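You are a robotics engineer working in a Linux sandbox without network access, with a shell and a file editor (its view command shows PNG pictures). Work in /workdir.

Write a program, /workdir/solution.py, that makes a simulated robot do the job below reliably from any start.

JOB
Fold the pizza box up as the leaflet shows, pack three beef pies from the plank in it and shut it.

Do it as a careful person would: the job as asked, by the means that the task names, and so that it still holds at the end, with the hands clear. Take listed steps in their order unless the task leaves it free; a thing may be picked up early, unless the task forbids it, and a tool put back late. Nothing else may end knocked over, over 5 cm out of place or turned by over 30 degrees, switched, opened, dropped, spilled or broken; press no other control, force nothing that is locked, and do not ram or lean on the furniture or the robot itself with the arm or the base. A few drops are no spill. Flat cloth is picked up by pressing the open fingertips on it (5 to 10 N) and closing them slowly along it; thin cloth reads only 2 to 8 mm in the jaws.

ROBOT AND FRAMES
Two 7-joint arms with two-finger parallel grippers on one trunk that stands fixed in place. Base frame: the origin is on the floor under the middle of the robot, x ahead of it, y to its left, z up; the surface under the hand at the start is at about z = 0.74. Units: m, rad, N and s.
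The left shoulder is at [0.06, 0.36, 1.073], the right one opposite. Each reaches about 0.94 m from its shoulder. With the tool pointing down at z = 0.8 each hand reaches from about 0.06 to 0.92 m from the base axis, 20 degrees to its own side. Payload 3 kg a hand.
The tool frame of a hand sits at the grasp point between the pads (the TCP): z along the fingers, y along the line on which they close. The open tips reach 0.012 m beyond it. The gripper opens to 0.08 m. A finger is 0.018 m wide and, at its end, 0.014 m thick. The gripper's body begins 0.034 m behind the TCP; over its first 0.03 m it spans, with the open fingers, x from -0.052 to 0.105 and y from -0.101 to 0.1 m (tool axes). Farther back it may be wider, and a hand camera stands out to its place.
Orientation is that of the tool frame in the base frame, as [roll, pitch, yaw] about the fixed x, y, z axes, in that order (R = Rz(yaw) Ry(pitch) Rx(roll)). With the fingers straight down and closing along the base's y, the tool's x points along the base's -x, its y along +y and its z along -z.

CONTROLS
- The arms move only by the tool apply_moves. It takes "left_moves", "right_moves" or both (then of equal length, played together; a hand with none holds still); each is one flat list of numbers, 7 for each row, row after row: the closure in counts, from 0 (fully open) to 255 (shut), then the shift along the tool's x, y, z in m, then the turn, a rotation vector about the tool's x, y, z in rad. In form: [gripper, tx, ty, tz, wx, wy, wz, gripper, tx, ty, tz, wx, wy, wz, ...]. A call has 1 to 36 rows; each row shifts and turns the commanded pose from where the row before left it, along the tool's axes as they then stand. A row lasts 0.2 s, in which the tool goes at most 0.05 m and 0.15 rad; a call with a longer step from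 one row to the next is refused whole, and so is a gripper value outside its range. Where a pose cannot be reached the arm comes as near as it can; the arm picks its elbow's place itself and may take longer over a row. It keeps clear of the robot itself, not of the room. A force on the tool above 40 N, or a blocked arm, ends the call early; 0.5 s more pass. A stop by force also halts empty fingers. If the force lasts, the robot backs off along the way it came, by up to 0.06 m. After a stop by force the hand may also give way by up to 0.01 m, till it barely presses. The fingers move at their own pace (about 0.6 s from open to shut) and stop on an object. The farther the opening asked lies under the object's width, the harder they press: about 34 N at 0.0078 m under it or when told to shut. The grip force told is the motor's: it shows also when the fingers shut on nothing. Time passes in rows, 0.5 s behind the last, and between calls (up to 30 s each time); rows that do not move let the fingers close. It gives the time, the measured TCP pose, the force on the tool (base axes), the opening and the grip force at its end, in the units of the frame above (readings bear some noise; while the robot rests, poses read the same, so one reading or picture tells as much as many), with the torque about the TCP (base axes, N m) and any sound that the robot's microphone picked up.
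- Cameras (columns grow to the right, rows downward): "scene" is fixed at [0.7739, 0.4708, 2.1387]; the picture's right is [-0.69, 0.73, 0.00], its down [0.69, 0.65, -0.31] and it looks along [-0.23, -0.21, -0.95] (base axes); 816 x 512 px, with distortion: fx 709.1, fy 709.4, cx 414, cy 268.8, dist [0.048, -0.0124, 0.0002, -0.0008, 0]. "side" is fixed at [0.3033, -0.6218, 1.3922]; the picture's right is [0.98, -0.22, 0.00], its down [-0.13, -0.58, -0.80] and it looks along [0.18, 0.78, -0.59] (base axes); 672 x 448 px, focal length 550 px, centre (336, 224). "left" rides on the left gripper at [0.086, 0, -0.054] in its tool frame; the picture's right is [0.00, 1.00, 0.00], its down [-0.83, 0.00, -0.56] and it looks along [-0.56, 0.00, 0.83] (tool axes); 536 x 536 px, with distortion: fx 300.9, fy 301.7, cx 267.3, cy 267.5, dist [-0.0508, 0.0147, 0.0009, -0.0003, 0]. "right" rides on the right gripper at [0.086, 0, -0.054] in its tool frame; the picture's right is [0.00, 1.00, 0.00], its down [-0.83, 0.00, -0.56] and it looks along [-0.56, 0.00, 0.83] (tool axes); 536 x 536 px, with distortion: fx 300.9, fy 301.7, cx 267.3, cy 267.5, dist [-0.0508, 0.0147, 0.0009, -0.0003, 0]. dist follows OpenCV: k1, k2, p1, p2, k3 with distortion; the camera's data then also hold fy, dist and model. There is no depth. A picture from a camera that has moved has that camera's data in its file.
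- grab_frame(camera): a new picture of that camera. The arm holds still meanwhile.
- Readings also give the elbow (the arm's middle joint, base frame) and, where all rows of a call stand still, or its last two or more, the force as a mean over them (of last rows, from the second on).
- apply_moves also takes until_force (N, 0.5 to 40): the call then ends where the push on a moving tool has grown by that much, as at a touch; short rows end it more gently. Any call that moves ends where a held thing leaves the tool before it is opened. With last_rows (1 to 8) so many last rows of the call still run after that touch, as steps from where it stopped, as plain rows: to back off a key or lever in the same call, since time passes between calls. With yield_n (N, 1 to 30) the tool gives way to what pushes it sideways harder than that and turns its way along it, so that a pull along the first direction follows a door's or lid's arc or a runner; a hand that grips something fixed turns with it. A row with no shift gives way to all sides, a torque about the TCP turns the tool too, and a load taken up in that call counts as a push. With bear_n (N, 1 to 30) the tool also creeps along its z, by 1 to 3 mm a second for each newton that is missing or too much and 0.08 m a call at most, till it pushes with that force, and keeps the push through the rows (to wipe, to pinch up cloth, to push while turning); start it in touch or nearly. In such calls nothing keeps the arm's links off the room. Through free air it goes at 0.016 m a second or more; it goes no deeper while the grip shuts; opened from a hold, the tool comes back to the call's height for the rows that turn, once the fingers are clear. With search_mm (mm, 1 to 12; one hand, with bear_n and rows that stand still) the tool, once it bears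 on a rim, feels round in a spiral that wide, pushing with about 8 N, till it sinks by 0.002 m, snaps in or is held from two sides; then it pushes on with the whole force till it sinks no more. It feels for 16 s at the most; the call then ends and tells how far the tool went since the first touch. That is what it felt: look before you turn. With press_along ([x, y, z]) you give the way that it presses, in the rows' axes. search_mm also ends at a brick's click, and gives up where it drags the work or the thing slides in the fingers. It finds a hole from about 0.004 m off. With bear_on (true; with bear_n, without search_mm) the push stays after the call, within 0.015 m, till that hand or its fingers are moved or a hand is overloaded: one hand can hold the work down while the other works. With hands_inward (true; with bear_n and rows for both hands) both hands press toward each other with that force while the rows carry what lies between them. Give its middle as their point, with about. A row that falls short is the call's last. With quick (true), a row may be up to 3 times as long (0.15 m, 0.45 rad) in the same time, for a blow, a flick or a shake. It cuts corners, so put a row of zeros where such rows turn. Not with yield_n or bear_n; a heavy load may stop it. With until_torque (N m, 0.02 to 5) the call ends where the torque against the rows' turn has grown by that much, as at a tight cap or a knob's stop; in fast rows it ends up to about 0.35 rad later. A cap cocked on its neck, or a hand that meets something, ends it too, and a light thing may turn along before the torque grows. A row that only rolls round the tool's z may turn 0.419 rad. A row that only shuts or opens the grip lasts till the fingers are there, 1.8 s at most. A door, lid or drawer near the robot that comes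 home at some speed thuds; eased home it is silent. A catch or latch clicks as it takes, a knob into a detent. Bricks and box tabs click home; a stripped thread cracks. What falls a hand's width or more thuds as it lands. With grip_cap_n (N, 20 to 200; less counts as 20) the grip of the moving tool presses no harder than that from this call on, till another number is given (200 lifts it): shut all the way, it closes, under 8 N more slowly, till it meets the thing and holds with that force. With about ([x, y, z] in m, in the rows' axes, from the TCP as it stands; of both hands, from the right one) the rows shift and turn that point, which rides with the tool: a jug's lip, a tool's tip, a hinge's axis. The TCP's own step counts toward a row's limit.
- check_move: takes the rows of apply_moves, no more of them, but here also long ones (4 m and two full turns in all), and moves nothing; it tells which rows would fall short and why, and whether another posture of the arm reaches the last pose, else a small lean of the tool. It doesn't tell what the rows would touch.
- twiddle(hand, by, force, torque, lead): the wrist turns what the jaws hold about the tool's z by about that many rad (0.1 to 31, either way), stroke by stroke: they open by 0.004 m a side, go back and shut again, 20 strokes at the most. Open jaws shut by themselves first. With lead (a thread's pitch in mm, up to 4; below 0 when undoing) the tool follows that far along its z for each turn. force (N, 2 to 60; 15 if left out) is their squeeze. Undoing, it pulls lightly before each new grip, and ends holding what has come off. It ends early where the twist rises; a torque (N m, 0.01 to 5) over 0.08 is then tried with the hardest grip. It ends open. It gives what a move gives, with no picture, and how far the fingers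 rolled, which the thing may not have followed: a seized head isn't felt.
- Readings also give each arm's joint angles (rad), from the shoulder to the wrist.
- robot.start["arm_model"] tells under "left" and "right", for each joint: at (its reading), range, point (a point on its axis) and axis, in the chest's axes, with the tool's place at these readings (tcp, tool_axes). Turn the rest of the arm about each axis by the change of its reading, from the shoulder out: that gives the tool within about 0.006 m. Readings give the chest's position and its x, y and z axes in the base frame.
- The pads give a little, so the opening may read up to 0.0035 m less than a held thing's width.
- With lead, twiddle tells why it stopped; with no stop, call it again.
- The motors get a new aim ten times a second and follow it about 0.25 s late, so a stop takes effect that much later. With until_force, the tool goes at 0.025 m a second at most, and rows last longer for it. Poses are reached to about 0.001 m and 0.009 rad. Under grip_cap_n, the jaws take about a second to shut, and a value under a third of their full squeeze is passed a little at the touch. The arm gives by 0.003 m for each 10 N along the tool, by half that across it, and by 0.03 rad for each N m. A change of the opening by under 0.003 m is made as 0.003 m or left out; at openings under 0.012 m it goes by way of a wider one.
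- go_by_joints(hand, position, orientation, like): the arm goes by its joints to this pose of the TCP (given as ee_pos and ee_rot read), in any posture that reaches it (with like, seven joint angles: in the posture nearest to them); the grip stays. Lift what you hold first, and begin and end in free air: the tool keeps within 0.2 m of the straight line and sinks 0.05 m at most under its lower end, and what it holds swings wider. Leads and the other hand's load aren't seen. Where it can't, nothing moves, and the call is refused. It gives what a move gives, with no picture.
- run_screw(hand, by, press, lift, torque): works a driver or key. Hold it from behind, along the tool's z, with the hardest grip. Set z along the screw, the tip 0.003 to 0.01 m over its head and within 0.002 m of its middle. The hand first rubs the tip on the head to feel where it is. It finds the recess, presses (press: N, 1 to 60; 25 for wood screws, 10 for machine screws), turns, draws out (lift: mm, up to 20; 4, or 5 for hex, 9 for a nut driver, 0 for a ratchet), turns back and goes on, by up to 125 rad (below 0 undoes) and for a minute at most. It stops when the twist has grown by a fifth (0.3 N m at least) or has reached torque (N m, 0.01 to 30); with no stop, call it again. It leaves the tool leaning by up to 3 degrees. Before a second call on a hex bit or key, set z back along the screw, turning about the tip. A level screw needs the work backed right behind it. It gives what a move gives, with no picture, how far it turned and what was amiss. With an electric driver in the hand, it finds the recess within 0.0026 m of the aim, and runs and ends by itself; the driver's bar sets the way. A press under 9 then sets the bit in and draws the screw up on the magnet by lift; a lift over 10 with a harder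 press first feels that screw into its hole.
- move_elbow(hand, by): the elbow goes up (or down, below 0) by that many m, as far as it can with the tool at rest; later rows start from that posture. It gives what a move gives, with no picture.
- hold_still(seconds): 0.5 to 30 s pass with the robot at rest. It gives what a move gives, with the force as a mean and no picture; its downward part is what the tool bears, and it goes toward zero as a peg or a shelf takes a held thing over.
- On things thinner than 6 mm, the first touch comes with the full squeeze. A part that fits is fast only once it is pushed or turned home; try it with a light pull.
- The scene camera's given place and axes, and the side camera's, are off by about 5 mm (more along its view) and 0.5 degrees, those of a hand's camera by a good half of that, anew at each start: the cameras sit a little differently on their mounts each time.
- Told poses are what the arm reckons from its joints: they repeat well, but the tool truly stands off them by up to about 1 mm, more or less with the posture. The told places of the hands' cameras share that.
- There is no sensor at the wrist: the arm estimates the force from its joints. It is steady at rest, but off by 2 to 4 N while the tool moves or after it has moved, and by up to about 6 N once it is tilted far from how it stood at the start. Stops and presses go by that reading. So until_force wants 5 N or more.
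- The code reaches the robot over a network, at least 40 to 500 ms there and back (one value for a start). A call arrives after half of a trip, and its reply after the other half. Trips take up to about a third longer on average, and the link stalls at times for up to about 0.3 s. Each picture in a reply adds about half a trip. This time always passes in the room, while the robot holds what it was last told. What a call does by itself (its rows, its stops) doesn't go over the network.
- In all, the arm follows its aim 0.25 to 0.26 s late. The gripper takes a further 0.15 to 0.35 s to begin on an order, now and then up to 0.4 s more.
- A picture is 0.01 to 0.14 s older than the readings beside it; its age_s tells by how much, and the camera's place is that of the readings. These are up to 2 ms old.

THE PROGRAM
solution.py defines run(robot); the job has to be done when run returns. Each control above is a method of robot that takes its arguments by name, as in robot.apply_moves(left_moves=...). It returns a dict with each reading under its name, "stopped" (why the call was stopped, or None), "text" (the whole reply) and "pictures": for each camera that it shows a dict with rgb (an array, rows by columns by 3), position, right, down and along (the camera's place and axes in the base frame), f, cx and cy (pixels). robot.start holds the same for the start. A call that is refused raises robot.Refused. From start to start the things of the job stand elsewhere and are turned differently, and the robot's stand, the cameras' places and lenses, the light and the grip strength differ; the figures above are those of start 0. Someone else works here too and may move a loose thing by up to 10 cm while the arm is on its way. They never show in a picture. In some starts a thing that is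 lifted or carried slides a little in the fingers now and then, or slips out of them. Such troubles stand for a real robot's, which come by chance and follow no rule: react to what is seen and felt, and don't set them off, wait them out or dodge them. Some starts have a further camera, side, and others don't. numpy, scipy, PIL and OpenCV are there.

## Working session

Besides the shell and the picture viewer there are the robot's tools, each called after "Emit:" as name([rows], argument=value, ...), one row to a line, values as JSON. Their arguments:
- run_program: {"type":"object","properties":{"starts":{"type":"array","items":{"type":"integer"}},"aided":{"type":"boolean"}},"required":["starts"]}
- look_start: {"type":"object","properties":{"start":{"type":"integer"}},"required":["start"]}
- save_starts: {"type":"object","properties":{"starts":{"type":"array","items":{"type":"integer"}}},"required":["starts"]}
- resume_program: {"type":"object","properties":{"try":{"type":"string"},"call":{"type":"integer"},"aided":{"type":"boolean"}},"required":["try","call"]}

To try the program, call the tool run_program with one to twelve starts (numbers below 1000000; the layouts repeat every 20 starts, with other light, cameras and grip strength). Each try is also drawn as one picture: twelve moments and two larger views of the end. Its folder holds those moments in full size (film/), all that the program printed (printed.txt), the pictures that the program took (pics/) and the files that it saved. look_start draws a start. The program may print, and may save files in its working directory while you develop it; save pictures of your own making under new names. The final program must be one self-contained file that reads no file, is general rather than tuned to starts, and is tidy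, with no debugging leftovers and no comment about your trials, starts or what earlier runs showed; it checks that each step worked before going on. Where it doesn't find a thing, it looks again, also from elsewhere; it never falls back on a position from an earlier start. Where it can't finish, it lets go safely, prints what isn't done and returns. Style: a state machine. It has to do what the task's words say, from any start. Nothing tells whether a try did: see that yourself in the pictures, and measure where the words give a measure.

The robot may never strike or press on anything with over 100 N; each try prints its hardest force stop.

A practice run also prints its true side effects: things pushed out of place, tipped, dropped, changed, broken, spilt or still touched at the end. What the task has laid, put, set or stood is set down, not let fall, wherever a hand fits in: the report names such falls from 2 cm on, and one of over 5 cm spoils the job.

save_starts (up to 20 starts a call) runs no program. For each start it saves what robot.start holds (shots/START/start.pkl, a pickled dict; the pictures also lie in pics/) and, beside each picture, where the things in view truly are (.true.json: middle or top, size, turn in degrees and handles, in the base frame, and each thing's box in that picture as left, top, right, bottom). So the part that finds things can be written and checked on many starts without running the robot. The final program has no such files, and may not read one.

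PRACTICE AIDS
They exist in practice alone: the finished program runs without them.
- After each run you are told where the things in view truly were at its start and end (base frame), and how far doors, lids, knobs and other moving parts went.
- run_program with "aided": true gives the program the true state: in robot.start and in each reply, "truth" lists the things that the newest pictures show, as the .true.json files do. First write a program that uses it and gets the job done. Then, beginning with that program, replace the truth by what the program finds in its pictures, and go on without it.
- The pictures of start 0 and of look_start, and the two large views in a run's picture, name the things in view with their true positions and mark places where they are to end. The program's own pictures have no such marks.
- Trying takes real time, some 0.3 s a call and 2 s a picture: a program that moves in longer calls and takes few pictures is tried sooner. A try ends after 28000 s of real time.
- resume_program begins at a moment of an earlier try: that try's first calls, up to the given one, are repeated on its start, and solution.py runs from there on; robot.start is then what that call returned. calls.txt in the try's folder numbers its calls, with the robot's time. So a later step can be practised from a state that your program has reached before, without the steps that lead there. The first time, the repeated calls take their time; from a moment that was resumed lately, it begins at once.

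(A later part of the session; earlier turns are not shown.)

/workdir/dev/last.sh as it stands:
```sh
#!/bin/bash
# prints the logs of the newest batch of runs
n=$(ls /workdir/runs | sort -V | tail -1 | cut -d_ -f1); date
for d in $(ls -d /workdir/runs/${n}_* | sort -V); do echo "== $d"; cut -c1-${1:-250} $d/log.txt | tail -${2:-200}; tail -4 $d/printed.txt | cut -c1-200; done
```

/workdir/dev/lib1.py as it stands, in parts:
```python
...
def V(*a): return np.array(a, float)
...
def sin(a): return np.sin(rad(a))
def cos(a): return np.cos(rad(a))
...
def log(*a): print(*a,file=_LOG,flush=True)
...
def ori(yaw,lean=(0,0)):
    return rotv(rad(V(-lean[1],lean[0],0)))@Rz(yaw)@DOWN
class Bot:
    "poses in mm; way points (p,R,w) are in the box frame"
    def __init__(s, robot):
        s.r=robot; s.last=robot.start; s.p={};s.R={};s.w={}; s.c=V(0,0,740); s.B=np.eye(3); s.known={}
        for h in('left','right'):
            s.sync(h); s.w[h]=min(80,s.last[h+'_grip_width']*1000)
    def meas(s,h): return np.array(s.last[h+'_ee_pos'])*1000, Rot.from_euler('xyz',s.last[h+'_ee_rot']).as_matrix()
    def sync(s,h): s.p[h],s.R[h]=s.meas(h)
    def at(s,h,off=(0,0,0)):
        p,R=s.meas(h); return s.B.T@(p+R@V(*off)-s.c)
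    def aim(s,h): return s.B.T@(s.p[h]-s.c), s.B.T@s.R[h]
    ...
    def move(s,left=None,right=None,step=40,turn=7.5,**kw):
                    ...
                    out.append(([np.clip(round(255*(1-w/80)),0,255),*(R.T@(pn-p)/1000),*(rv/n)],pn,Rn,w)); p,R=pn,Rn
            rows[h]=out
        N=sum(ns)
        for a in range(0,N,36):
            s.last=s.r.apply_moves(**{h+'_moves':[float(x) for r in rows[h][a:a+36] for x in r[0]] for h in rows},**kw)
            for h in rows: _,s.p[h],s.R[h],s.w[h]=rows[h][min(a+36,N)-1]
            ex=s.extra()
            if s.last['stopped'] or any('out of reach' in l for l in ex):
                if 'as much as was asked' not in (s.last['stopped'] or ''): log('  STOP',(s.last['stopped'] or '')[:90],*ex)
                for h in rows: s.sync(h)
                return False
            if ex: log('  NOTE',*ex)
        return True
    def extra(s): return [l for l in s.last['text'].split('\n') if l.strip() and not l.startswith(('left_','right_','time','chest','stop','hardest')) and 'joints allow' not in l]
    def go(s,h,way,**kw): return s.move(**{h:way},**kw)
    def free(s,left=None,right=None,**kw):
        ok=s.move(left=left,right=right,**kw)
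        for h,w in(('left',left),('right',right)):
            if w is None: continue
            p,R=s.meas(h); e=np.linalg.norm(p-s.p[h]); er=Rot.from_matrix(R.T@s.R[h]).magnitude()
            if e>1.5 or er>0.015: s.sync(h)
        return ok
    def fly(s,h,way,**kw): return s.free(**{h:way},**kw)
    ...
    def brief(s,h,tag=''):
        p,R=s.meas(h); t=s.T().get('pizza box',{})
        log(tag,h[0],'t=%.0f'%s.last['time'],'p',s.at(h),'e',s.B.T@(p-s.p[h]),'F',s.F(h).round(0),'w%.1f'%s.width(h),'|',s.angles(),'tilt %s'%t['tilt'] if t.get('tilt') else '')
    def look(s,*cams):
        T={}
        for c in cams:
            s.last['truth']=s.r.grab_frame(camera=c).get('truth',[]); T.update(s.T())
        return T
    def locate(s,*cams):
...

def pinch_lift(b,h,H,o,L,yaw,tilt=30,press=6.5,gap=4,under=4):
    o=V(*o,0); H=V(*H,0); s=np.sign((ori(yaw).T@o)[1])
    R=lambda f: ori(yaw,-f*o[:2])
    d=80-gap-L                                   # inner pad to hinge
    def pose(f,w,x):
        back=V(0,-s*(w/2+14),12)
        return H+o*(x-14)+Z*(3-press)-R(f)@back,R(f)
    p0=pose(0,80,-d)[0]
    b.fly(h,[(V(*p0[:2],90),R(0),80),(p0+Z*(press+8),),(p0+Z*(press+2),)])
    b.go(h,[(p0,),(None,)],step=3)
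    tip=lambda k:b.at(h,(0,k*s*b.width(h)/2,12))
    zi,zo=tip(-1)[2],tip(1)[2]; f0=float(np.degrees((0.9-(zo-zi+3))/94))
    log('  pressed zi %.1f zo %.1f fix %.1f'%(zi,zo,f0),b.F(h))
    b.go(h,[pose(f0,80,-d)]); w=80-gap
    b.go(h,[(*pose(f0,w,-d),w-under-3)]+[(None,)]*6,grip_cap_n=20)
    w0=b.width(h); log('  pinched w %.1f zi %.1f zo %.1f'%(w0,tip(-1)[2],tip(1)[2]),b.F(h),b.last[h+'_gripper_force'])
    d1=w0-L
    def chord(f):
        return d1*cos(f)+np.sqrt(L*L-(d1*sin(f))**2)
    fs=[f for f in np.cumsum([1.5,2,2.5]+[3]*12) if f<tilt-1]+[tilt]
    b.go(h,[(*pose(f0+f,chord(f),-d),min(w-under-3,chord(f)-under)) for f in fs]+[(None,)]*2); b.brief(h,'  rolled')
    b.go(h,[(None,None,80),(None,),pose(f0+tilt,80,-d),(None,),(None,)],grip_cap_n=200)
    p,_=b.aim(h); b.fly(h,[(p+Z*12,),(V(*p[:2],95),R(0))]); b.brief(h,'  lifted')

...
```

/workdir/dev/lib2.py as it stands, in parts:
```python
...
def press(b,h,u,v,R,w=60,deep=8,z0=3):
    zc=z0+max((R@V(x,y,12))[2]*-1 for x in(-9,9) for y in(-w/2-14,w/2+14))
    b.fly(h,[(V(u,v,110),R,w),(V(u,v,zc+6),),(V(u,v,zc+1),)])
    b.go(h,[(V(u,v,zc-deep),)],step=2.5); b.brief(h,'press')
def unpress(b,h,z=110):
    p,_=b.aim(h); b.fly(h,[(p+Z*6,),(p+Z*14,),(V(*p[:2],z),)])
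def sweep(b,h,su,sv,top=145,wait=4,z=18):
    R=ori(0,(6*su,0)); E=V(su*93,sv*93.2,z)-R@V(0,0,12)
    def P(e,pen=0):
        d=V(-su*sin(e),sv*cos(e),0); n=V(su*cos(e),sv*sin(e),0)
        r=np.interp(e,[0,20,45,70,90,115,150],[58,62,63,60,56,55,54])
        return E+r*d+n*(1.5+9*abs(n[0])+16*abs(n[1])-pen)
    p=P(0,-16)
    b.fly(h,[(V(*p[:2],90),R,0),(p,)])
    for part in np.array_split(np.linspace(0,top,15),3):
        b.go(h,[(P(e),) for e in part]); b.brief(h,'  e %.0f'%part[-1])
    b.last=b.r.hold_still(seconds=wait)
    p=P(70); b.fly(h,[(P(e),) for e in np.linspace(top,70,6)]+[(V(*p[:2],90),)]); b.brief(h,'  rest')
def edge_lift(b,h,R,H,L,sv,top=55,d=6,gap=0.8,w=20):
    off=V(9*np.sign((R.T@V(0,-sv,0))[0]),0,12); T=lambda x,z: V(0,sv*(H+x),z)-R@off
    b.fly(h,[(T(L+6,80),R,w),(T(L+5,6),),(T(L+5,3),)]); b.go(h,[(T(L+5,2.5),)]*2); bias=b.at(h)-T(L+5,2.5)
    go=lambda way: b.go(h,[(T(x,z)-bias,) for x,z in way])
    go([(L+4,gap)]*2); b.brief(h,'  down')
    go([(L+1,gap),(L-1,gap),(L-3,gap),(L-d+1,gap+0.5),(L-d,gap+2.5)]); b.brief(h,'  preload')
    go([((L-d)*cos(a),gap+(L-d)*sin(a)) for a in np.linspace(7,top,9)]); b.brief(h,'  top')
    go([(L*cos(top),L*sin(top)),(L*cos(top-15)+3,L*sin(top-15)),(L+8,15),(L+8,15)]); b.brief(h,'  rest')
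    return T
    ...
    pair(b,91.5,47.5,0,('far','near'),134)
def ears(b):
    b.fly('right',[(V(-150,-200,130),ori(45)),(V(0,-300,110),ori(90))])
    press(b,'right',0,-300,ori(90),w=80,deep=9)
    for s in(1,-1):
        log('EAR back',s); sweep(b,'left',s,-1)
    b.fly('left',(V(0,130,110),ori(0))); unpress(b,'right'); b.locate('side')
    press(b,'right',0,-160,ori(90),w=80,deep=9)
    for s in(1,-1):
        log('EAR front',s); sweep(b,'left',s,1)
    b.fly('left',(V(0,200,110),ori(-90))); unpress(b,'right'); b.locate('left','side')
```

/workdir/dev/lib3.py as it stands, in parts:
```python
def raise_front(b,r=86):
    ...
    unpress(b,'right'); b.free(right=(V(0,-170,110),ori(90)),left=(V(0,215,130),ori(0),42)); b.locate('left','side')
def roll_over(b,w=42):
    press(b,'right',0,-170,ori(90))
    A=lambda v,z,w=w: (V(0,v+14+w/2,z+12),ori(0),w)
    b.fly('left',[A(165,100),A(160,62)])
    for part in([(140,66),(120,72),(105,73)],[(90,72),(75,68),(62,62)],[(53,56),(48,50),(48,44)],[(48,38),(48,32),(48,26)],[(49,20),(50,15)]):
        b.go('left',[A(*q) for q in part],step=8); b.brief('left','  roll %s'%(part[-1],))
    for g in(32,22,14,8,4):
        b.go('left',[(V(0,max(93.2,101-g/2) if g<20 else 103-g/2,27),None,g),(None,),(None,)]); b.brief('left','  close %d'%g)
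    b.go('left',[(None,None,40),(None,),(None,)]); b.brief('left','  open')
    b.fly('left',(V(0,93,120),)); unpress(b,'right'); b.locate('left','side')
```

```bash
cd /workdir; python - <<'E'
import re
s=open('dev/lib1.py').read()
s=s[:s.index('def pinch_lift')]
s=s.replace("""log('  STOP',(s.last['stopped'] or '')[:90],*ex)
""","""
                    log('  STOP',(s.last['stopped'] or '')[:90],*ex)
                    for h in rows: s.brief(h,'  at')
                    if s.strict: raise Abort()
""").replace("or ''): \n","or ''):\n").replace("class Bot:","class Abort(Exception): pass\nclass Bot:\n    strict=True").replace('    "poses in mm; way points (p,R,w) are in the box frame"\n','')
open('dev/lib1.py','w').write(s)
s=open('dev/lib2.py').read()
a=s.index('def sweep'); b=s.index('def edge_lift')
s=s[:a]+'''def sweep(b,h,su,sv,top=160,wait=4,z=16):
    R=ori(0,(6*su,0)); E=V(su*93,sv*93.2,z)-R@V(0,0,12)
    def P(e,pen=0):
        d=V(-su*sin(e),sv*cos(e),0); n=V(su*cos(e),sv*sin(e),0)
        r=np.interp(e,[0,20,45,70,90,115,150],[56,58,54,48,46,46,44])
        return E+r*d+n*(1.5+9*abs(n[0])+16*abs(n[1])-pen)
    p=P(0,-16)
    b.fly(h,[(V(*p[:2],90),R,0),(p,)])
    for part in np.array_split(np.linspace(0,top,16),4):
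        b.go(h,[(P(e),) for e in part]); b.brief(h,'  e %.0f'%part[-1])
    b.last=b.r.hold_still(seconds=wait)
    p=P(70); b.fly(h,[(P(e),) for e in np.linspace(top,70,6)]); b.brief(h,'  back'); b.fly(h,[(V(*p[:2],90),)]); b.brief(h,'  rest')
'''+s[b:]
a=s.index('def ears')
s=s[:a]+'''def ears(b):
    b.free(right=[(V(-100,-180,130),ori(0))],left=[(V(0,175,120),ori(-90))])
    press(b,'left',0,175,ori(-90),w=80,deep=9)
    for s in(1,-1):
        log('EAR back',s); sweep(b,'right',s,-1)
    b.fly('right',(V(0,-175,110),ori(90),80)); unpress(b,'left'); b.locate('side')
    press(b,'right',0,-175,ori(90),w=80,deep=9)
    for s in(1,-1):
        log('EAR front',s); sweep(b,'left',s,1)
    b.fly('left',(V(0,200,110),ori(-90))); unpress(b,'right'); b.locate('left','side')
'''
open('dev/lib2.py','w').write(s)
E
cat > dev/run.py <<'E'
def run(robot):
    b=Bot(robot); b.locate('side')
    try: ears(b); raise_front(b,86); roll_over(b)
    except Abort: log('ABORT')
E
cat > dev/mk.sh <<'E'
#!/bin/bash
cd /workdir; cat dev/lib1.py dev/lib2.py dev/lib3.py dev/run.py > solution.py; python -m py_compile solution.py
E
chmod +x dev/mk.sh; dev/mk.sh; sed -n 55,68p dev/lib1.py
```

```text
                    out.append(([np.clip(round(255*(1-w/80)),0,255),*(R.T@(pn-p)/1000),*(rv/n)],pn,Rn,w)); p,R=pn,Rn
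            rows[h]=out
        N=sum(ns)
        for a in range(0,N,36):
            s.last=s.r.apply_moves(**{h+'_moves':[float(x) for r in rows[h][a:a+36] for x in r[0]] for h in rows},**kw)
            for h in rows: _,s.p[h],s.R[h],s.w[h]=rows[h][min(a+36,N)-1]
            ex=s.extra()
            if s.last['stopped'] or any('out of reach' in l for l in ex):
                if 'as much as was asked' not in (s.last['stopped'] or ''):
                    log('  STOP',(s.last['stopped'] or '')[:90],*ex)
                    for h in rows: s.brief(h,'  at')
                    if s.strict: raise Abort()
                for h in rows: s.sync(h)
                return False
```

Emit:
resume_program(try="027_start13", call=21, aided=true)

```text
start 13: the program ran to its end; ended at 166 s after 74 calls; force stops 1, the hardest at 47 N; side effects: pz box inner is still touched; pz box lid is still touched; picture: runs/029_start13/film.png
truly, at the start (base frame, m): pizza box middle [0.462, -0.012, 0.741], turned -177.0 degrees; beef pie middle [0.536, 0.318, 0.766], turned -100.0 degrees; pizza box inside top [0.462, -0.014, 0.743], turned -177.0 degrees; beef pie middle [0.344, 0.354, 0.766], turned -20.0 degrees; beef pie middle [0.438, 0.324, 0.766], turned -60.0 degrees; plank middle [0.439, 0.33, 0.746], turned 80.0 degrees; pizza box right side middle [0.347, -0.018, 0.741], turned to 0.0 degrees (shut 90.0, open 0.0); pizza box back wall middle [0.468, -0.133, 0.741], turned to -0.0 degrees (shut 90.0, open 0.0); pizza box right back ear middle [0.353, -0.138, 0.741], turned to 0.0 degrees (shut 90.0, open 0.0); pizza box front wall middle [0.456, 0.108, 0.741], turned to -0.0 degrees (shut 90.0, open 0.0); pizza box right front ear middle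 [0.341, 0.104, 0.741], turned to -0.0 degrees (shut 90.0, open 0.0); pizza box left side middle [0.578, -0.007, 0.741], turned to 0.0 degrees (shut 90.0, open 0.0); pizza box wall top middle [0.455, 0.136, 0.741], turned to -0.0 degrees (shut 90.0, open 0.0); pizza box left back ear middle [0.584, -0.127, 0.741], turned to 0.0 degrees (shut 90.0, open 0.0); pizza box inner wall middle [0.453, 0.162, 0.741], turned to 0.0 degrees (shut 90.0, open 0.0); pizza box lid middle [0.474, -0.248, 0.741], turned to 0.0 degrees (shut 90.0, open 0.0)
truly, at the end (base frame, m): pizza box middle [0.467, -0.019, 0.741], turned -177.0 degrees; beef pie middle [0.536, 0.318, 0.766], turned -100.0 degrees; beef pie middle [0.344, 0.354, 0.766], turned -20.0 degrees; beef pie middle [0.438, 0.324, 0.766], turned -60.0 degrees; pizza box wall top middle [0.463, 0.067, 0.792], turned to 27.5 degrees (shut 90.0, open 0.0); pizza box inner wall middle [0.464, 0.042, 0.796], turned to 47.3 degrees (shut 90.0, open 0.0); pizza box front wall middle [0.462, 0.074, 0.765], turned to 100.4 degrees (shut 90.0, open 0.0); pizza box back wall middle [0.474, -0.139, 0.741], turned to -0.0 degrees (shut 90.0, open 0.0); pizza box lid middle [0.481, -0.254, 0.741], turned to 0.0 degrees (shut 90.0, open 0.0); pizza box left front ear middle [0.543, 0.057, 0.77], turned to 138.1 degrees (shut 90.0, open 0.0); pizza box right front ear middle [0.384, 0.049, 0.771], turned to 135.5 degrees (shut 90.0, open 0.0); pizza box right back ear middle [0.4, -0.115, 0.773], turned to 90.6 degrees (shut 90.0, open 0.0); pizza box left back ear middle [0.546, -0.107, 0.773], turned to 91.0 degrees (shut 90.0, open 0.0); pizza box right lid wing middle [0.376, -0.264, 0.742], turned to 0.8 degrees (shut 90.0,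 open 0.0); pizza box left lid wing middle [0.587, -0.252, 0.742], turned to 0.2 degrees (shut 90.0, open 0.0); pizza box left side middle [0.566, -0.013, 0.765], turned to 72.3 degrees (shut 90.0, open 0.0)
truly, parts that move: pizza box right side turns from 90 (shut) to 0 (open) degrees: 0 at the start, 0 to 92.1 on the way, 74.3 at the end; pizza box back wall turns from 90 (shut) to 0 (open) degrees: -0 at the start, -1.1 to 0.3 on the way, -0 at the end; pizza box right back ear turns from 90 (shut) to 0 (open) degrees: 0 at the start, -1.4 to 156.6 on the way, 90.6 at the end; pizza box front wall turns from 90 (shut) to 0 (open) degrees: -0 at the start, -0.5 to 102.3 on the way, 100.4 at the end; pizza box right front ear turns from 90 (shut) to 0 (open) degrees: -0 at the start, -1.4 to 156.6 on the way, 135.5 at the end; pizza box left side turns from 90 (shut) to 0 (open) degrees: 0 at the start, 0 to 92.1 on the way, 72.3 at the end; pizza box wall top turns from 90 (shut) to 0 (open) degrees: -0 at the start, -0.4 to 31.5 on the way, 27.5 at the end; pizza box left back ear turns from 90 (shut) to 0 (open) degrees: 0 at the start, -0.5 to 157.2 on the way, 91 at the end
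```

```bash
cd /workdir; dev/last.sh 200
```

```text
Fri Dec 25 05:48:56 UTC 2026
== /workdir/runs/029_start13
box [464.6 -14.4] 2.7 far=78.8 near=79.5
press l t=51 p [  0.3 174.6  15.1] e [ 0.3 -0.4  9.1] F [-2.  1. 22.] w79.7 | far=78.8 near=79.5 
EAR back 1
  e 32 r t=55 p [  79.8 -149.8   28.9] e [0.4 0.3 1. ] F [ 1. -0.  0.] w0.0 | far=90.7 fBe=29.2 
  e 75 r t=56 p [  53.3 -123.5   28.9] e [-0.3  0.9  1. ] F [ 2. -1.  2.] w0.0 | far=92.1 fBe=77.0 
  e 117 r t=57 p [ 43.4 -89.   28.8] e [-1.   0.8  0.9] F [-1. -2.  1.] w0.0 | far=86.4 near=79.5 fBe=123.8 
  e 160 r t=59 p [ 64.1 -56.2  28. ] e [-0.6  0.9  0.1] F [-1. -2.  0.] w0.0 | far=75.4 near=79.5 fBe=157.2 
  back r t=65 p [  55.6 -127.9   28.1] e [-0.3  0.1  0.2] F [0. 0. 0.] w0.0 | far=71.0 fBe=91.2 
  rest r t=66 p [  55.1 -126.9   91.1] e [0. 0. 0.] F [-1. -0. -0.] w0.0 | far=71.0 fBe=91.1 
EAR back -1
  e 32 r t=69 p [ -78.9 -150.7   27.9] e [ 0.6 -0.6 -0. ] F [-2. -2.  0.] w0.0 | near=90.6 fBe=91.1 nBe=29.5 
  e 75 r t=71 p [ -52.7 -125.4   27.8] e [ 0.9 -1.  -0.1] F [-2. -2.  1.] w0.0 | near=91.6 fBe=91.1 nBe=74.9 
  e 117 r t=72 p [-44.  -90.9  27.9] e [ 0.4 -1.1 -0. ] F [-1. -1.  0.] w0.0 | far=71.0 near=87.1 fBe=91.1 nBe=123.9 
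  e 160 r t=74 p [-64.3 -58.2  27.9] e [ 0.5 -1.1 -0. ] F [ 0. -1. -0.] w0.0 | far=71.0 near=74.4 fBe=91.1 nBe=156.5 
  back r t=80 p [ -55.2 -129.7   27.7] e [0. 0. 0.] F [-0. -0. -0.] w0.0 | near=73.3 fBe=91.1 nBe=90.9 
  rest r t=81 p [ -56.1 -127.4   89.9] e [-0.2  0.7 -0.1] F [-1. -0. -1.] w0.0 | near=73.3 fBe=91.1 nBe=90.8 
box [464.8 -14.2] 2.7 fBe=91.1 nBe=90.8
press r t=89 p [   0.5 -174.4   15.2] e [0.5 0.6 9.2] F [-8. -3. 26.] w79.9 | fBe=91.1 nBe=90.8 
EAR front 1
  e 32 l t=94 p [ 79.2 150.2  28.9] e [-0.3  0.1  1. ] F [-3. -2. -2.] w0.0 | far=91.7 fFe=28.2 fBe=91.1 nBe=90.8 
  e 75 l t=95 p [ 52.6 123.8  29.3] e [-0.9 -0.6  1.4] F [-1. -2. -0.] w0.0 | far=92.0 fFe=77.5 fBe=91.1 nBe=90.8 
  e 117 l t=96 p [43.3 88.5 28.9] e [-1.1 -1.3  1. ] F [-4. -2. -0.] w0.0 | far=90.0 fFe=127.6 fBe=91.1 nBe=90.8 
  e 160 l t=98 p [63.  56.6 28.3] e [-1.7 -0.5  0.4] F [-2. -3. -1.] w0.0 | far=76.0 fFe=156.7 fBe=91.1 nBe=90.8 
  back l t=104 p [ 55.5 127.6  29.1] e [-0.4 -0.4  1.2] F [-2. -2. -0.] w0.0 | far=74.9 fFe=91.0 fBe=91.1 nBe=90.7 
  rest l t=105 p [ 55.2 127.6  91.3] e [0. 0. 0.] F [-3. -2.  0.] w0.0 | far=74.9 fFe=90.8 fBe=91.1 nBe=90.7 
EAR front -1
  e 32 l t=108 p [-79.2 150.9  27.3] e [ 0.3  0.8 -0.6] F [-3. -1.  2.] w0.0 | near=92.1 nFe=29.7 fBe=91.1 nBe=90.7 
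  e 75 l t=110 p [-53.7 124.2  28.1] e [-0.2 -0.2  0.2] F [-3. -2.  2.] w0.0 | fFe=90.8 nFe=77.7 fBe=91.1 nBe=90.7 
  e 117 l t=111 p [-44.1  89.6  27.3] e [ 0.3 -0.2 -0.6] F [-1. -0.  0.] w0.0 | near=87.5 fFe=90.8 nFe=126.7 fBe=91.0 nBe=90.7 
  e 160 l t=113 p [-63.8  57.1  27. ] e [ 0.9 -0.  -0.9] F [-0. -3. -1.] w0.0 | near=75.4 nFe=156.5 fBe=91.0 nBe=90.7 
  back l t=119 p [-55.4 128.   27.9] e [ 0.4 -0.  -0. ] F [-2. -2. -2.] w0.0 | fFe=90.8 nFe=90.9 fBe=91.0 nBe=90.7 
  rest l t=120 p [-55.6 128.2  89.6] e [ 0.2  0.2 -0.4] F [-2. -3. -1.] w0.0 | fFe=90.8 nFe=90.8 fBe=91.0 nBe=90.7 
box [465.3 -14.4] 2.7 fFe=90.8 nFe=90.8 fBe=91.0 nBe=90.7
press r t=131 p [  0.6 -71.2  15.9] e [0.6 0.8 8.8] F [-7. -4. 27.] w20.4 | far=74.9 near=74.3 fFe=90.8 nFe=90.8 fBe=91.0 nBe=90.7 
  down l t=134 p [  0.3 208.4  12.8] e [ 0.5  0.  -0.3] F [-1. -1. -1.] w19.9 | far=74.9 near=74.3 fFe=90.8 nFe=90.8 fBe=91.0 nBe=90.7 
  preload l t=136 p [ -0.1 204.2  14.1] e [ 0.1  5.4 -1.5] F [-2. 13. -1.] w20.2 | far=74.9 near=74.3 fFe=90.8 nFe=90.7 fBe=91.0 nBe=90.7 
  top l t=138 p [  0.  188.1  49. ] e [0.2 4.8 2.6] F [-6. 14. 11.] w20.2 | far=74.9 near=74.3 fFe=90.7 nFe=90.7 fBe=91.0 nBe=90.7 top=12.3 inner=36.6 
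  rest l t=139 p [ -0.7 212.4  26.9] e [-0.5 -0.  -0.4] F [-3. -2. -0.] w19.9 | far=74.9 near=74.3 fFe=90.7 nFe=90.7 fBe=91.0 nBe=90.7 inner=14.1 
box [466.6 -15.4] 2.8 far=74.9 near=74.3 nFe=90.7 fBe=91.0 nBe=90.7 inner=14.1
  raise 28 l t=142 p [  0.8 183.1  42. ] e [0.8 2.6 0.5] F [-1.  4.  1.] w19.9 | far=74.9 near=74.3 nFe=90.7 fBe=91.0 nBe=90.7 top=14.0 inner=41.5 
  raise 52 l t=143 p [ -0.2 158.7  68.4] e [-0.2  1.1 -0.5] F [-1.  1. -0.] w20.2 | far=74.9 near=74.3 nFe=90.7 fBe=91.0 nBe=90.7 front=19.0 top=15.6 inner=50.5 
  raise 76 l t=144 p [  0.4 125.8  85. ] e [0.4 0.4 0.5] F [-2.  1.  1.] w20.2 | far=74.9 near=74.3 nFe=90.7 fBe=91.0 nBe=90.7 front=45.5 top=15.7 inner=54.1 
  raise 100 l t=146 p [ 0.4 89.9 86.6] e [0.4 0.1 0.8] F [-1. -1.  3.] w19.9 | far=74.9 near=74.3 nFe=90.7 fBe=91.0 nBe=90.7 front=73.2 top=15.5 inner=56.9 
  held l t=149 p [ 0.4 89.9 86.5] e [0.4 0.1 0.7] F [-1. -1.  3.] w19.9 | far=74.9 near=74.3 nFe=90.7 fBe=91.0 nBe=90.7 front=73.7 top=15.4 inner=56.8 
  rest l t=151 p [ -0.4 189.6 119.6] e [-0.4 -0.4 -0.4] F [-3. -2. -0.] w19.9 | far=74.9 near=74.3 nFe=90.7 fBe=91.0 nBe=90.7 front=38.3 top=4.7 inner=30.3 
box [465.7 -15.8] 3.2 fFe=90.7 nFe=90.7 fBe=91.0 nBe=90.7 front=38.1 top=4.7 inner=30.2
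press r t=159 p [  -0.7 -169.4   15.1] e [-0.7  0.6  8.1] F [-7. -3. 24.] w60.5 | fFe=90.7 nFe=90.7 fBe=91.0 nBe=90.7 front=38.0 top=4.7 inner=30.2 
  roll (105, 73) l t=162 p [  0.3 139.9  86.3] e [ 0.3 -0.1  1.3] F [-3. -1.  2.] w41.8 | fFe=90.7 nFe=90.7 fBe=91.0 nBe=90.7 front=65.0 top=11.0 inner=48.0 
  roll (62, 62) l t=164 p [ 0.1 97.2 74.8] e [0.1 0.2 0.8] F [-1.  0.  4.] w41.5 | far=74.5 fFe=122.4 nFe=122.9 fBe=91.0 nBe=90.7 front=96.8 top=16.0 inner=54.7 
  roll (48, 44) l t=165 p [ 0.8 86.  66.8] e [ 0.8  3.  10.8] F [-9. 16. 31.] w38.9 | far=73.4 fFe=144.1 nFe=146.1 fBe=91.0 nBe=90.7 front=102.3 top=31.5 inner=44.3 
  STOP stopped in row 2 (left hand): the force on the tool passed its limit at 47 N (the readings
  at l t=166 p [ 2.1 84.9 69.2] e [ 2.1  1.9 31.2] F [-1. -1.  4.] w42.0 | far=72.3 fFe=138.2 nFe=135.5 fBe=91.0 nBe=90.6 front=100.4 top=27.5 inner=47.3 
ABORT
```

View /workdir/runs/029_start13/film.png

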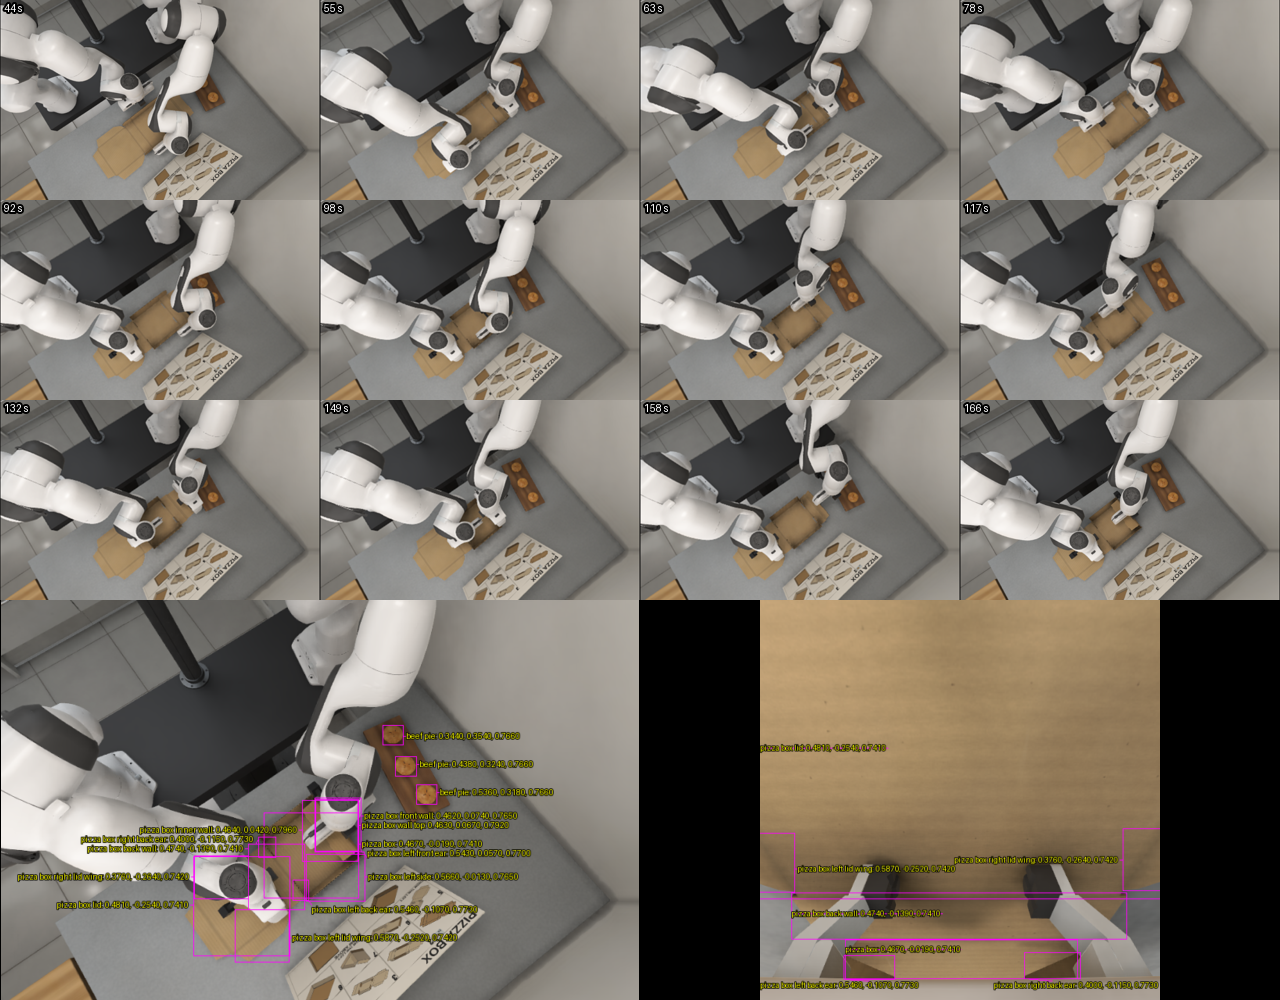

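View /workdir/pics/ortho.png

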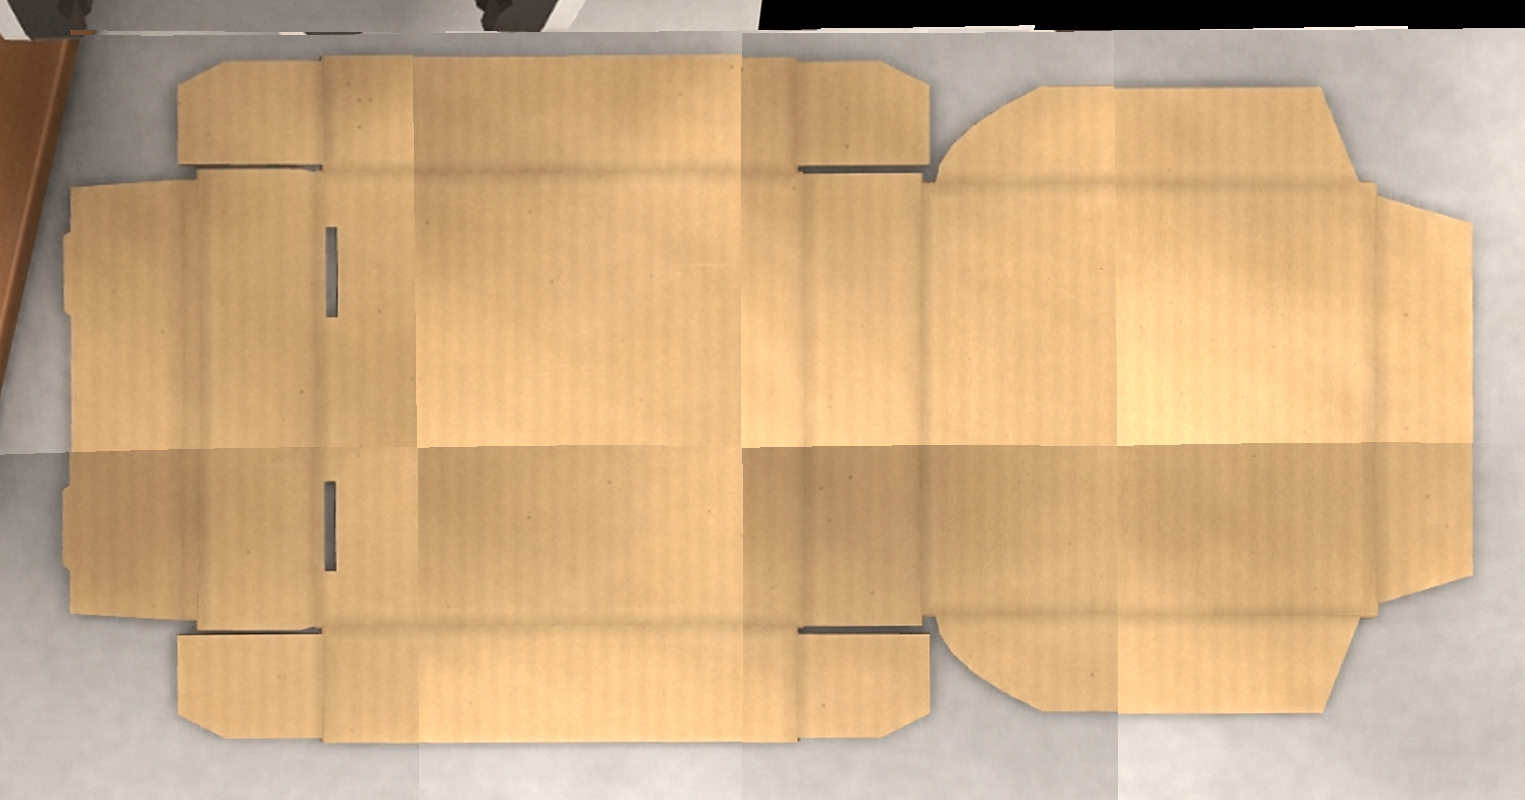

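```bash
cd /workdir; sed -n 56,74p runs/029_start13/calls.txt | tr '\n' ';'
python - <<'E'
s=open('dev/lib3.py').read()
a=s.index('def roll_over')
s=s[:a]+'''def chain(al,ta,io,s):
    "point on the inner wall's outer face"
    d=lambda a: V(cos(a),sin(a))
    return V(96.5,1.5)+48.2*d(al)+6.7*d(al+ta)+s*d(al+ta+io)+1.5*d(al+ta+io-90)
def roll_over(b,w=40,s=39):
    press(b,'right',0,-175,ori(90),w=80)
    A=lambda v,z,w=w: (V(0,v+14+w/2,z+12),ori(0),w)
    C=lambda *a: tuple(chain(*a,s).round())
    b.fly('left',[A(165,100),A(160,C(38,5,30)[1])])
    for part in([C(38,5,30),C(45,9,42),C(60,12,50)],[C(73,15,57)],[C(78,20,60),C(82,25,63)],[C(86,35,65)],[(52,46)],[(50,40)],[(50,33)],[(50,26)],[(50,20),(50,15)]):
        b.go('left',[A(*q) for q in part],step=8); b.brief('left','  roll %d %d'%part[-1])
    for g in(32,22,14,8,4):
        b.go('left',[(V(0,max(93.2,101-g/2) if g<20 else 103-g/2,27),None,g),(None,),(None,)]); b.brief('left','  close %d'%g)
    b.go('left',[(None,None,40),(None,),(None,)]); b.brief('left','  open')
    b.fly('left',(V(0,93,120),)); unpress(b,'right'); b.locate('left','side')
'''
open('dev/lib3.py','w').write(s)
E
cat > dev/run.py <<'E'
def run(robot):
    b=Bot(robot); b.locate('side')
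    try: roll_over(b)
    except Abort: log('ABORT')
E
dev/mk.sh
```

```text
56 108.5 s apply_moves;57 109.9 s apply_moves;58 111.2 s apply_moves;59 112.6 s apply_moves;60 117.1 s hold_still;61 118.9 s apply_moves;62 119.8 s apply_moves;63 123.0 s apply_moves;64 124.6 s apply_moves;65 124.6 s grab_frame;66 124.7 s grab_frame;67 127.7 s apply_moves;68 129.4 s apply_moves;69 130.8 s apply_moves;70 132.2 s apply_moves;71 133.1 s apply_moves;72 134.1 s apply_moves;73 135.6 s apply_moves;74 138.0 s apply_moves;
```

```bash
cd /workdir; sed -n 75,100p runs/029_start13/calls.txt | tr '\n' ';'
```

```text
75 139.4 s apply_moves;76 139.4 s grab_frame;77 139.5 s grab_frame;78 140.3 s apply_moves;79 141.6 s apply_moves;80 143.0 s apply_moves;81 144.4 s apply_moves;82 145.7 s apply_moves;83 149.3 s hold_still;84 151.3 s apply_moves;85 152.9 s apply_moves;86 156.1 s apply_moves;87 156.1 s grab_frame;88 156.2 s grab_frame;89 157.8 s apply_moves;90 159.2 s apply_moves;91 160.1 s apply_moves;92 162.3 s apply_moves;93 164.0 s apply_moves;94 165.4 s apply_moves;95 166.2 s apply_moves;
```

Emit:
resume_program(try="029_start13", call=86, aided=true)

```text
start 13: the program ran to its end; ended at 168 s after 10 calls; force stops 1, the hardest at 48 N; side effects: pz box inner is still touched; pz box lid is still touched; picture: runs/030_start13/film.png
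truly, at the start (base frame, m): pizza box middle [0.462, -0.012, 0.741], turned -177.0 degrees; beef pie middle [0.536, 0.318, 0.766], turned -100.0 degrees; pizza box inside top [0.462, -0.014, 0.743], turned -177.0 degrees; beef pie middle [0.344, 0.354, 0.766], turned -20.0 degrees; beef pie middle [0.438, 0.324, 0.766], turned -60.0 degrees; plank middle [0.439, 0.33, 0.746], turned 80.0 degrees; pizza box right side middle [0.347, -0.018, 0.741], turned to 0.0 degrees (shut 90.0, open 0.0); pizza box back wall middle [0.468, -0.133, 0.741], turned to -0.0 degrees (shut 90.0, open 0.0); pizza box right back ear middle [0.353, -0.138, 0.741], turned to 0.0 degrees (shut 90.0, open 0.0); pizza box front wall middle [0.456, 0.108, 0.741], turned to -0.0 degrees (shut 90.0, open 0.0); pizza box right front ear middle [0.341, 0.104, 0.741], turned to -0.0 degrees (shut 90.0, open 0.0); pizza box left side middle [0.578, -0.007, 0.741], turned to 0.0 degrees (shut 90.0, open 0.0); pizza box wall top middle [0.455, 0.136, 0.741], turned to -0.0 degrees (shut 90.0, open 0.0); pizza box left back ear middle [0.584, -0.127, 0.741], turned to 0.0 degrees (shut 90.0, open 0.0); pizza box inner wall middle [0.453, 0.162, 0.741], turned to 0.0 degrees (shut 90.0, open 0.0); pizza box lid middle [0.474, -0.248, 0.741], turned to 0.0 degrees (shut 90.0, open 0.0)
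truly, at the end (base frame, m): pizza box middle [0.467, -0.017, 0.741], turned -177.0 degrees; beef pie middle [0.536, 0.318, 0.766], turned -100.0 degrees; pizza box inside top [0.467, -0.019, 0.743], turned -177.0 degrees; beef pie middle [0.344, 0.354, 0.766], turned -20.0 degrees; beef pie middle [0.438, 0.324, 0.766], turned -60.0 degrees; pizza box wall top middle [0.461, 0.076, 0.793], turned to 15.8 degrees (shut 90.0, open 0.0); pizza box inner wall middle [0.463, 0.051, 0.796], turned to 71.2 degrees (shut 90.0, open 0.0); pizza box front wall middle [0.461, 0.078, 0.766], turned to 92.8 degrees (shut 90.0, open 0.0); pizza box back wall middle [0.473, -0.138, 0.741], turned to -0.0 degrees (shut 90.0, open 0.0); pizza box lid middle [0.48, -0.253, 0.741], turned to 0.0 degrees (shut 90.0, open 0.0); pizza box left front ear middle [0.53, 0.073, 0.771], turned to 103.3 degrees (shut 90.0, open 0.0); pizza box right front ear middle [0.393, 0.065, 0.771], turned to 103.3 degrees (shut 90.0, open 0.0); pizza box left back ear middle [0.541, -0.106, 0.77], turned to 90.9 degrees (shut 90.0, open 0.0); pizza box right back ear middle [0.402, -0.114, 0.77], turned to 90.6 degrees (shut 90.0, open 0.0); pizza box left lid wing middle [0.585, -0.251, 0.742], turned to 0.2 degrees (shut 90.0, open 0.0); pizza box right lid wing middle [0.374, -0.262, 0.742], turned to 0.8 degrees (shut 90.0, open 0.0)
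truly, parts that move: pizza box right side turns from 90 (shut) to 0 (open) degrees: 0 at the start, 0 to 92.1 on the way, 74.3 at the end; pizza box back wall turns from 90 (shut) to 0 (open) degrees: -0 at the start, -1.1 to 0.3 on the way, -0 at the end; pizza box right back ear turns from 90 (shut) to 0 (open) degrees: 0 at the start, -1.4 to 156.6 on the way, 90.6 at the end; pizza box front wall turns from 90 (shut) to 0 (open) degrees: -0 at the start, -0.5 to 93.2 on the way, 92.8 at the end; pizza box right front ear turns from 90 (shut) to 0 (open) degrees: -0 at the start, -1.4 to 156.6 on the way, 103.3 at the end; pizza box left side turns from 90 (shut) to 0 (open) degrees: 0 at the start, 0 to 92.1 on the way, 74.9 at the end; pizza box wall top turns from 90 (shut) to 0 (open) degrees: -0 at the start, -0.4 to 17.4 on the way, 15.8 at the end; pizza box left back ear turns from 90 (shut) to 0 (open) degrees: 0 at the start, -0.5 to 157.2 on the way, 90.9 at the end
```

```bash
cd /workdir; dev/last.sh 200
```

```text
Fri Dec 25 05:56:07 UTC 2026
== /workdir/runs/030_start13
box [465.7 -15.8] 3.2 fFe=90.7 nFe=90.7 fBe=91.0 nBe=90.7 front=38.1 top=4.7 inner=30.2
press r t=159 p [   0.2 -175.3   15.2] e [ 0.2 -0.3  8.2] F [-6. -2. 23.] w79.9 | fFe=90.7 fBe=91.0 nBe=90.7 front=38.0 top=4.7 inner=30.2 
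  roll 103 83 l t=162 p [ -0.6 136.2  96.1] e [-0.6 -0.8  1.1] F [-2. -1.  0.] w38.9 | fFe=90.7 nFe=90.7 fBe=91.0 nBe=90.7 front=65.0 top=9.3 inner=44.1 
  roll 80 78 l t=163 p [ -0.4 113.6  91.1] e [-0.4 -0.4  1.1] F [-2. -1.  2.] w38.9 | fFe=90.7 nFe=90.7 fBe=91.0 nBe=90.7 front=77.2 top=12.2 inner=51.1 
  roll 63 64 l t=165 p [-0.2 96.  79.4] e [-0.2 -1.   3.4] F [-4. -2.  6.] w39.1 | fFe=94.6 nFe=95.7 fBe=91.0 nBe=90.7 front=88.2 top=14.7 inner=60.1 
  roll 57 53 l t=166 p [-0.3 90.  72.2] e [-0.3 -1.   7.2] F [-6.  0. 15.] w38.6 | fFe=101.4 nFe=102.6 fBe=91.0 nBe=90.7 front=92.9 top=12.9 inner=67.1 
  roll 52 46 l t=167 p [-0.1 87.9 68.9] e [-0.1  1.9 10.9] F [-12.  14.  30.] w37.2 | fFe=103.4 nFe=104.3 fBe=91.0 nBe=90.7 front=93.2 top=17.4 inner=68.3 
  STOP stopped in row 1 (left hand): the force on the tool passed its limit at 48 N (the readings
  at l t=168 p [ 0.8 85.8 68.7] e [ 0.8  1.8 16.7] F [-5. -2.  4.] w39.6 | fFe=103.4 nFe=103.4 fBe=90.9 nBe=90.6 front=92.8 top=16.1 inner=71.2 
ABORT
```

```bash
cd /workdir; python - <<'E'
s=open('dev/lib3.py').read()
s=s.replace("s=39):","s=36):")
s=s.replace("[C(73,15,57)],[C(78,20,60),C(82,25,63)],[C(86,35,65)],[(52,46)],[(50,40)],[(50,33)],[(50,26)],[(50,20),(50,15)]","[C(68,16,58)],[C(72,22,66)],[C(75,30,72)],[(71,48)],[(66,45)],[(60,42)],[(55,38)],[(52,33)],[(50,26)],[(50,20),(50,15)]")
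s=s.replace("C=lambda *a: tuple(chain(*a,s).round())","C=lambda *a: tuple(chain(*a,s).round()); b.look('scene')")
s=s.replace("[C(38,5,30),C(45,9,42),C(60,12,50)]","[chain(38,5,30,39),chain(45,9,42,39),chain(60,12,50,37)]").replace("%part[-1]","%tuple(part[-1])").replace("C(38,5,30)[1]","chain(38,5,30,39)[1]")
open('dev/lib3.py','w').write(s)
E
dev/mk.sh
```

```text
(no output)
```

Emit:
resume_program(try="029_start13", call=86, aided=true)

```text
start 13: the program ran to its end; ended at 170 s after 14 calls; force stops 1, the hardest at 54 N; side effects: pz box inner is still touched; pz box lid is still touched; picture: runs/031_start13/film.png
truly, at the start (base frame, m): pizza box middle [0.462, -0.012, 0.741], turned -177.0 degrees; beef pie middle [0.536, 0.318, 0.766], turned -100.0 degrees; pizza box inside top [0.462, -0.014, 0.743], turned -177.0 degrees; beef pie middle [0.344, 0.354, 0.766], turned -20.0 degrees; beef pie middle [0.438, 0.324, 0.766], turned -60.0 degrees; plank middle [0.439, 0.33, 0.746], turned 80.0 degrees; pizza box right side middle [0.347, -0.018, 0.741], turned to 0.0 degrees (shut 90.0, open 0.0); pizza box back wall middle [0.468, -0.133, 0.741], turned to -0.0 degrees (shut 90.0, open 0.0); pizza box right back ear middle [0.353, -0.138, 0.741], turned to 0.0 degrees (shut 90.0, open 0.0); pizza box front wall middle [0.456, 0.108, 0.741], turned to -0.0 degrees (shut 90.0, open 0.0); pizza box right front ear middle [0.341, 0.104, 0.741], turned to -0.0 degrees (shut 90.0, open 0.0); pizza box left side middle [0.578, -0.007, 0.741], turned to 0.0 degrees (shut 90.0, open 0.0); pizza box wall top middle [0.455, 0.136, 0.741], turned to -0.0 degrees (shut 90.0, open 0.0); pizza box left back ear middle [0.584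, -0.127, 0.741], turned to 0.0 degrees (shut 90.0, open 0.0); pizza box inner wall middle [0.453, 0.162, 0.741], turned to 0.0 degrees (shut 90.0, open 0.0); pizza box lid middle [0.474, -0.248, 0.741], turned to 0.0 degrees (shut 90.0, open 0.0)
truly, at the end (base frame, m): pizza box middle [0.467, -0.017, 0.741], turned -177.0 degrees; beef pie middle [0.536, 0.318, 0.766], turned -100.0 degrees; pizza box inside top [0.467, -0.019, 0.743], turned -177.0 degrees; beef pie middle [0.344, 0.354, 0.766], turned -20.0 degrees; beef pie middle [0.438, 0.324, 0.766], turned -60.0 degrees; pizza box wall top middle [0.462, 0.076, 0.793], turned to 23.6 degrees (shut 90.0, open 0.0); pizza box inner wall middle [0.463, 0.051, 0.792], turned to 73.6 degrees (shut 90.0, open 0.0); pizza box front wall middle [0.462, 0.078, 0.766], turned to 92.0 degrees (shut 90.0, open 0.0); pizza box back wall middle [0.474, -0.138, 0.741], turned to -0.0 degrees (shut 90.0, open 0.0); pizza box lid middle [0.48, -0.253, 0.741], turned to 0.0 degrees (shut 90.0, open 0.0); pizza box left front ear middle [0.529, 0.073, 0.769], turned to 103.9 degrees (shut 90.0, open 0.0); pizza box right front ear middle [0.396, 0.064, 0.769], turned to 105.7 degrees (shut 90.0, open 0.0); pizza box right back ear middle [0.404, -0.114, 0.769], turned to 90.6 degrees (shut 90.0, open 0.0); pizza box left back ear middle [0.54, -0.106, 0.769], turned to 91.0 degrees (shut 90.0, open 0.0); pizza box right lid wing middle [0.374, -0.262, 0.742], turned to 0.8 degrees (shut 90.0, open 0.0); pizza box left lid wing middle [0.586, -0.251, 0.742], turned to 0.3 degrees (shut 90.0, open 0.0)
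truly, parts that move: pizza box right side turns from 90 (shut) to 0 (open) degrees: 0 at the start, 0 to 0 on the way, 0 at the end; pizza box back wall turns from 90 (shut) to 0 (open) degrees: -0 at the start, -0.1 to -0 on the way, -0 at the end; pizza box right back ear turns from 90 (shut) to 0 (open) degrees: 0 at the start, 0 to 90.7 on the way, 90.6 at the end; pizza box front wall turns from 90 (shut) to 0 (open) degrees: -0 at the start, -0 to 93.3 on the way, 92 at the end; pizza box right front ear turns from 90 (shut) to 0 (open) degrees: -0 at the start, -0 to 118.2 on the way, 105.7 at the end; pizza box left side turns from 90 (shut) to 0 (open) degrees: 0 at the start, 0 to 0 on the way, 0 at the end; pizza box wall top turns from 90 (shut) to 0 (open) degrees: -0 at the start, -0 to 24.4 on the way, 23.6 at the end; pizza box left back ear turns from 90 (shut) to 0 (open) degrees: 0 at the start, 0 to 91 on the way, 91 at the end
```

```bash
cd /workdir; dev/last.sh 200
```

```text
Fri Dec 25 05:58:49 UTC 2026
== /workdir/runs/031_start13
box [465.7 -15.8] 3.2 fFe=90.7 nFe=90.7 fBe=91.0 nBe=90.7 front=38.1 top=4.7 inner=30.2
press r t=159 p [   0.2 -175.3   15.2] e [ 0.2 -0.3  8.2] F [-6. -2. 23.] w79.9 | fFe=90.7 fBe=91.0 nBe=90.7 front=38.0 top=4.7 inner=30.2 
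  roll 104 81 l t=162 p [ -0.5 137.9  94.9] e [-0.5 -0.4  1.1] F [-2. -0.  1.] w38.9 | fFe=90.7 nFe=90.7 fBe=91.0 nBe=90.7 front=62.9 top=10.1 inner=45.8 
  roll 88 76 l t=164 p [ -0.4 121.7  90. ] e [-0.4 -0.3  2. ] F [-1. -1.  2.] w38.9 | fFe=90.7 nFe=90.7 fBe=91.0 nBe=90.7 front=69.6 top=13.3 inner=55.3 
  roll 78 68 l t=165 p [ -0.1 111.7  81.7] e [-0.1 -0.3  1.7] F [-3. -1.  2.] w38.9 | fFe=90.7 nFe=90.7 fBe=91.0 nBe=90.7 front=73.5 top=15.3 inner=67.5 
  roll 71 58 l t=166 p [ -0.2 103.3  73.8] e [-0.2 -1.7  3.8] F [-4. -1.  7.] w39.1 | fFe=94.4 nFe=96.0 fBe=91.0 nBe=90.7 front=79.5 top=15.3 inner=75.7 
  roll 71 48 l t=166 p [-0.2 99.6 70.8] e [-0.2 -5.4 10.8] F [-7. -6. 22.] w40.1 | fFe=100.1 nFe=101.7 fBe=91.0 nBe=90.7 front=83.5 top=14.5 inner=77.0 
  roll 66 45 l t=167 p [-0.1 94.7 68. ] e [-0.1 -5.3 11. ] F [-6. -8. 24.] w40.3 | fFe=107.2 nFe=109.0 fBe=91.0 nBe=90.7 front=88.4 top=14.4 inner=78.8 
  roll 60 42 l t=168 p [-0.1 89.5 65.6] e [-0.1 -4.5 11.6] F [-8. -3. 25.] w39.4 | fFe=114.6 nFe=116.6 fBe=91.0 nBe=90.7 front=93.3 top=15.4 inner=78.8 
  roll 55 38 l t=169 p [-0.2 87.9 64.9] e [-0.2 -1.1 14.9] F [-12.   6.  35.] w37.7 | fFe=116.3 nFe=118.2 fBe=91.0 nBe=90.7 front=93.2 top=24.4 inner=70.2 
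  STOP stopped in row 1 (left hand): the force on the tool passed its limit at 54 N (the readings
  at l t=170 p [ 1.1 86.5 64.5] e [ 1.1  0.5 19.5] F [-1. -3.  2.] w38.9 | fFe=105.7 nFe=107.1 fBe=91.0 nBe=90.6 front=92.1 top=23.9 inner=73.6 
ABORT
```

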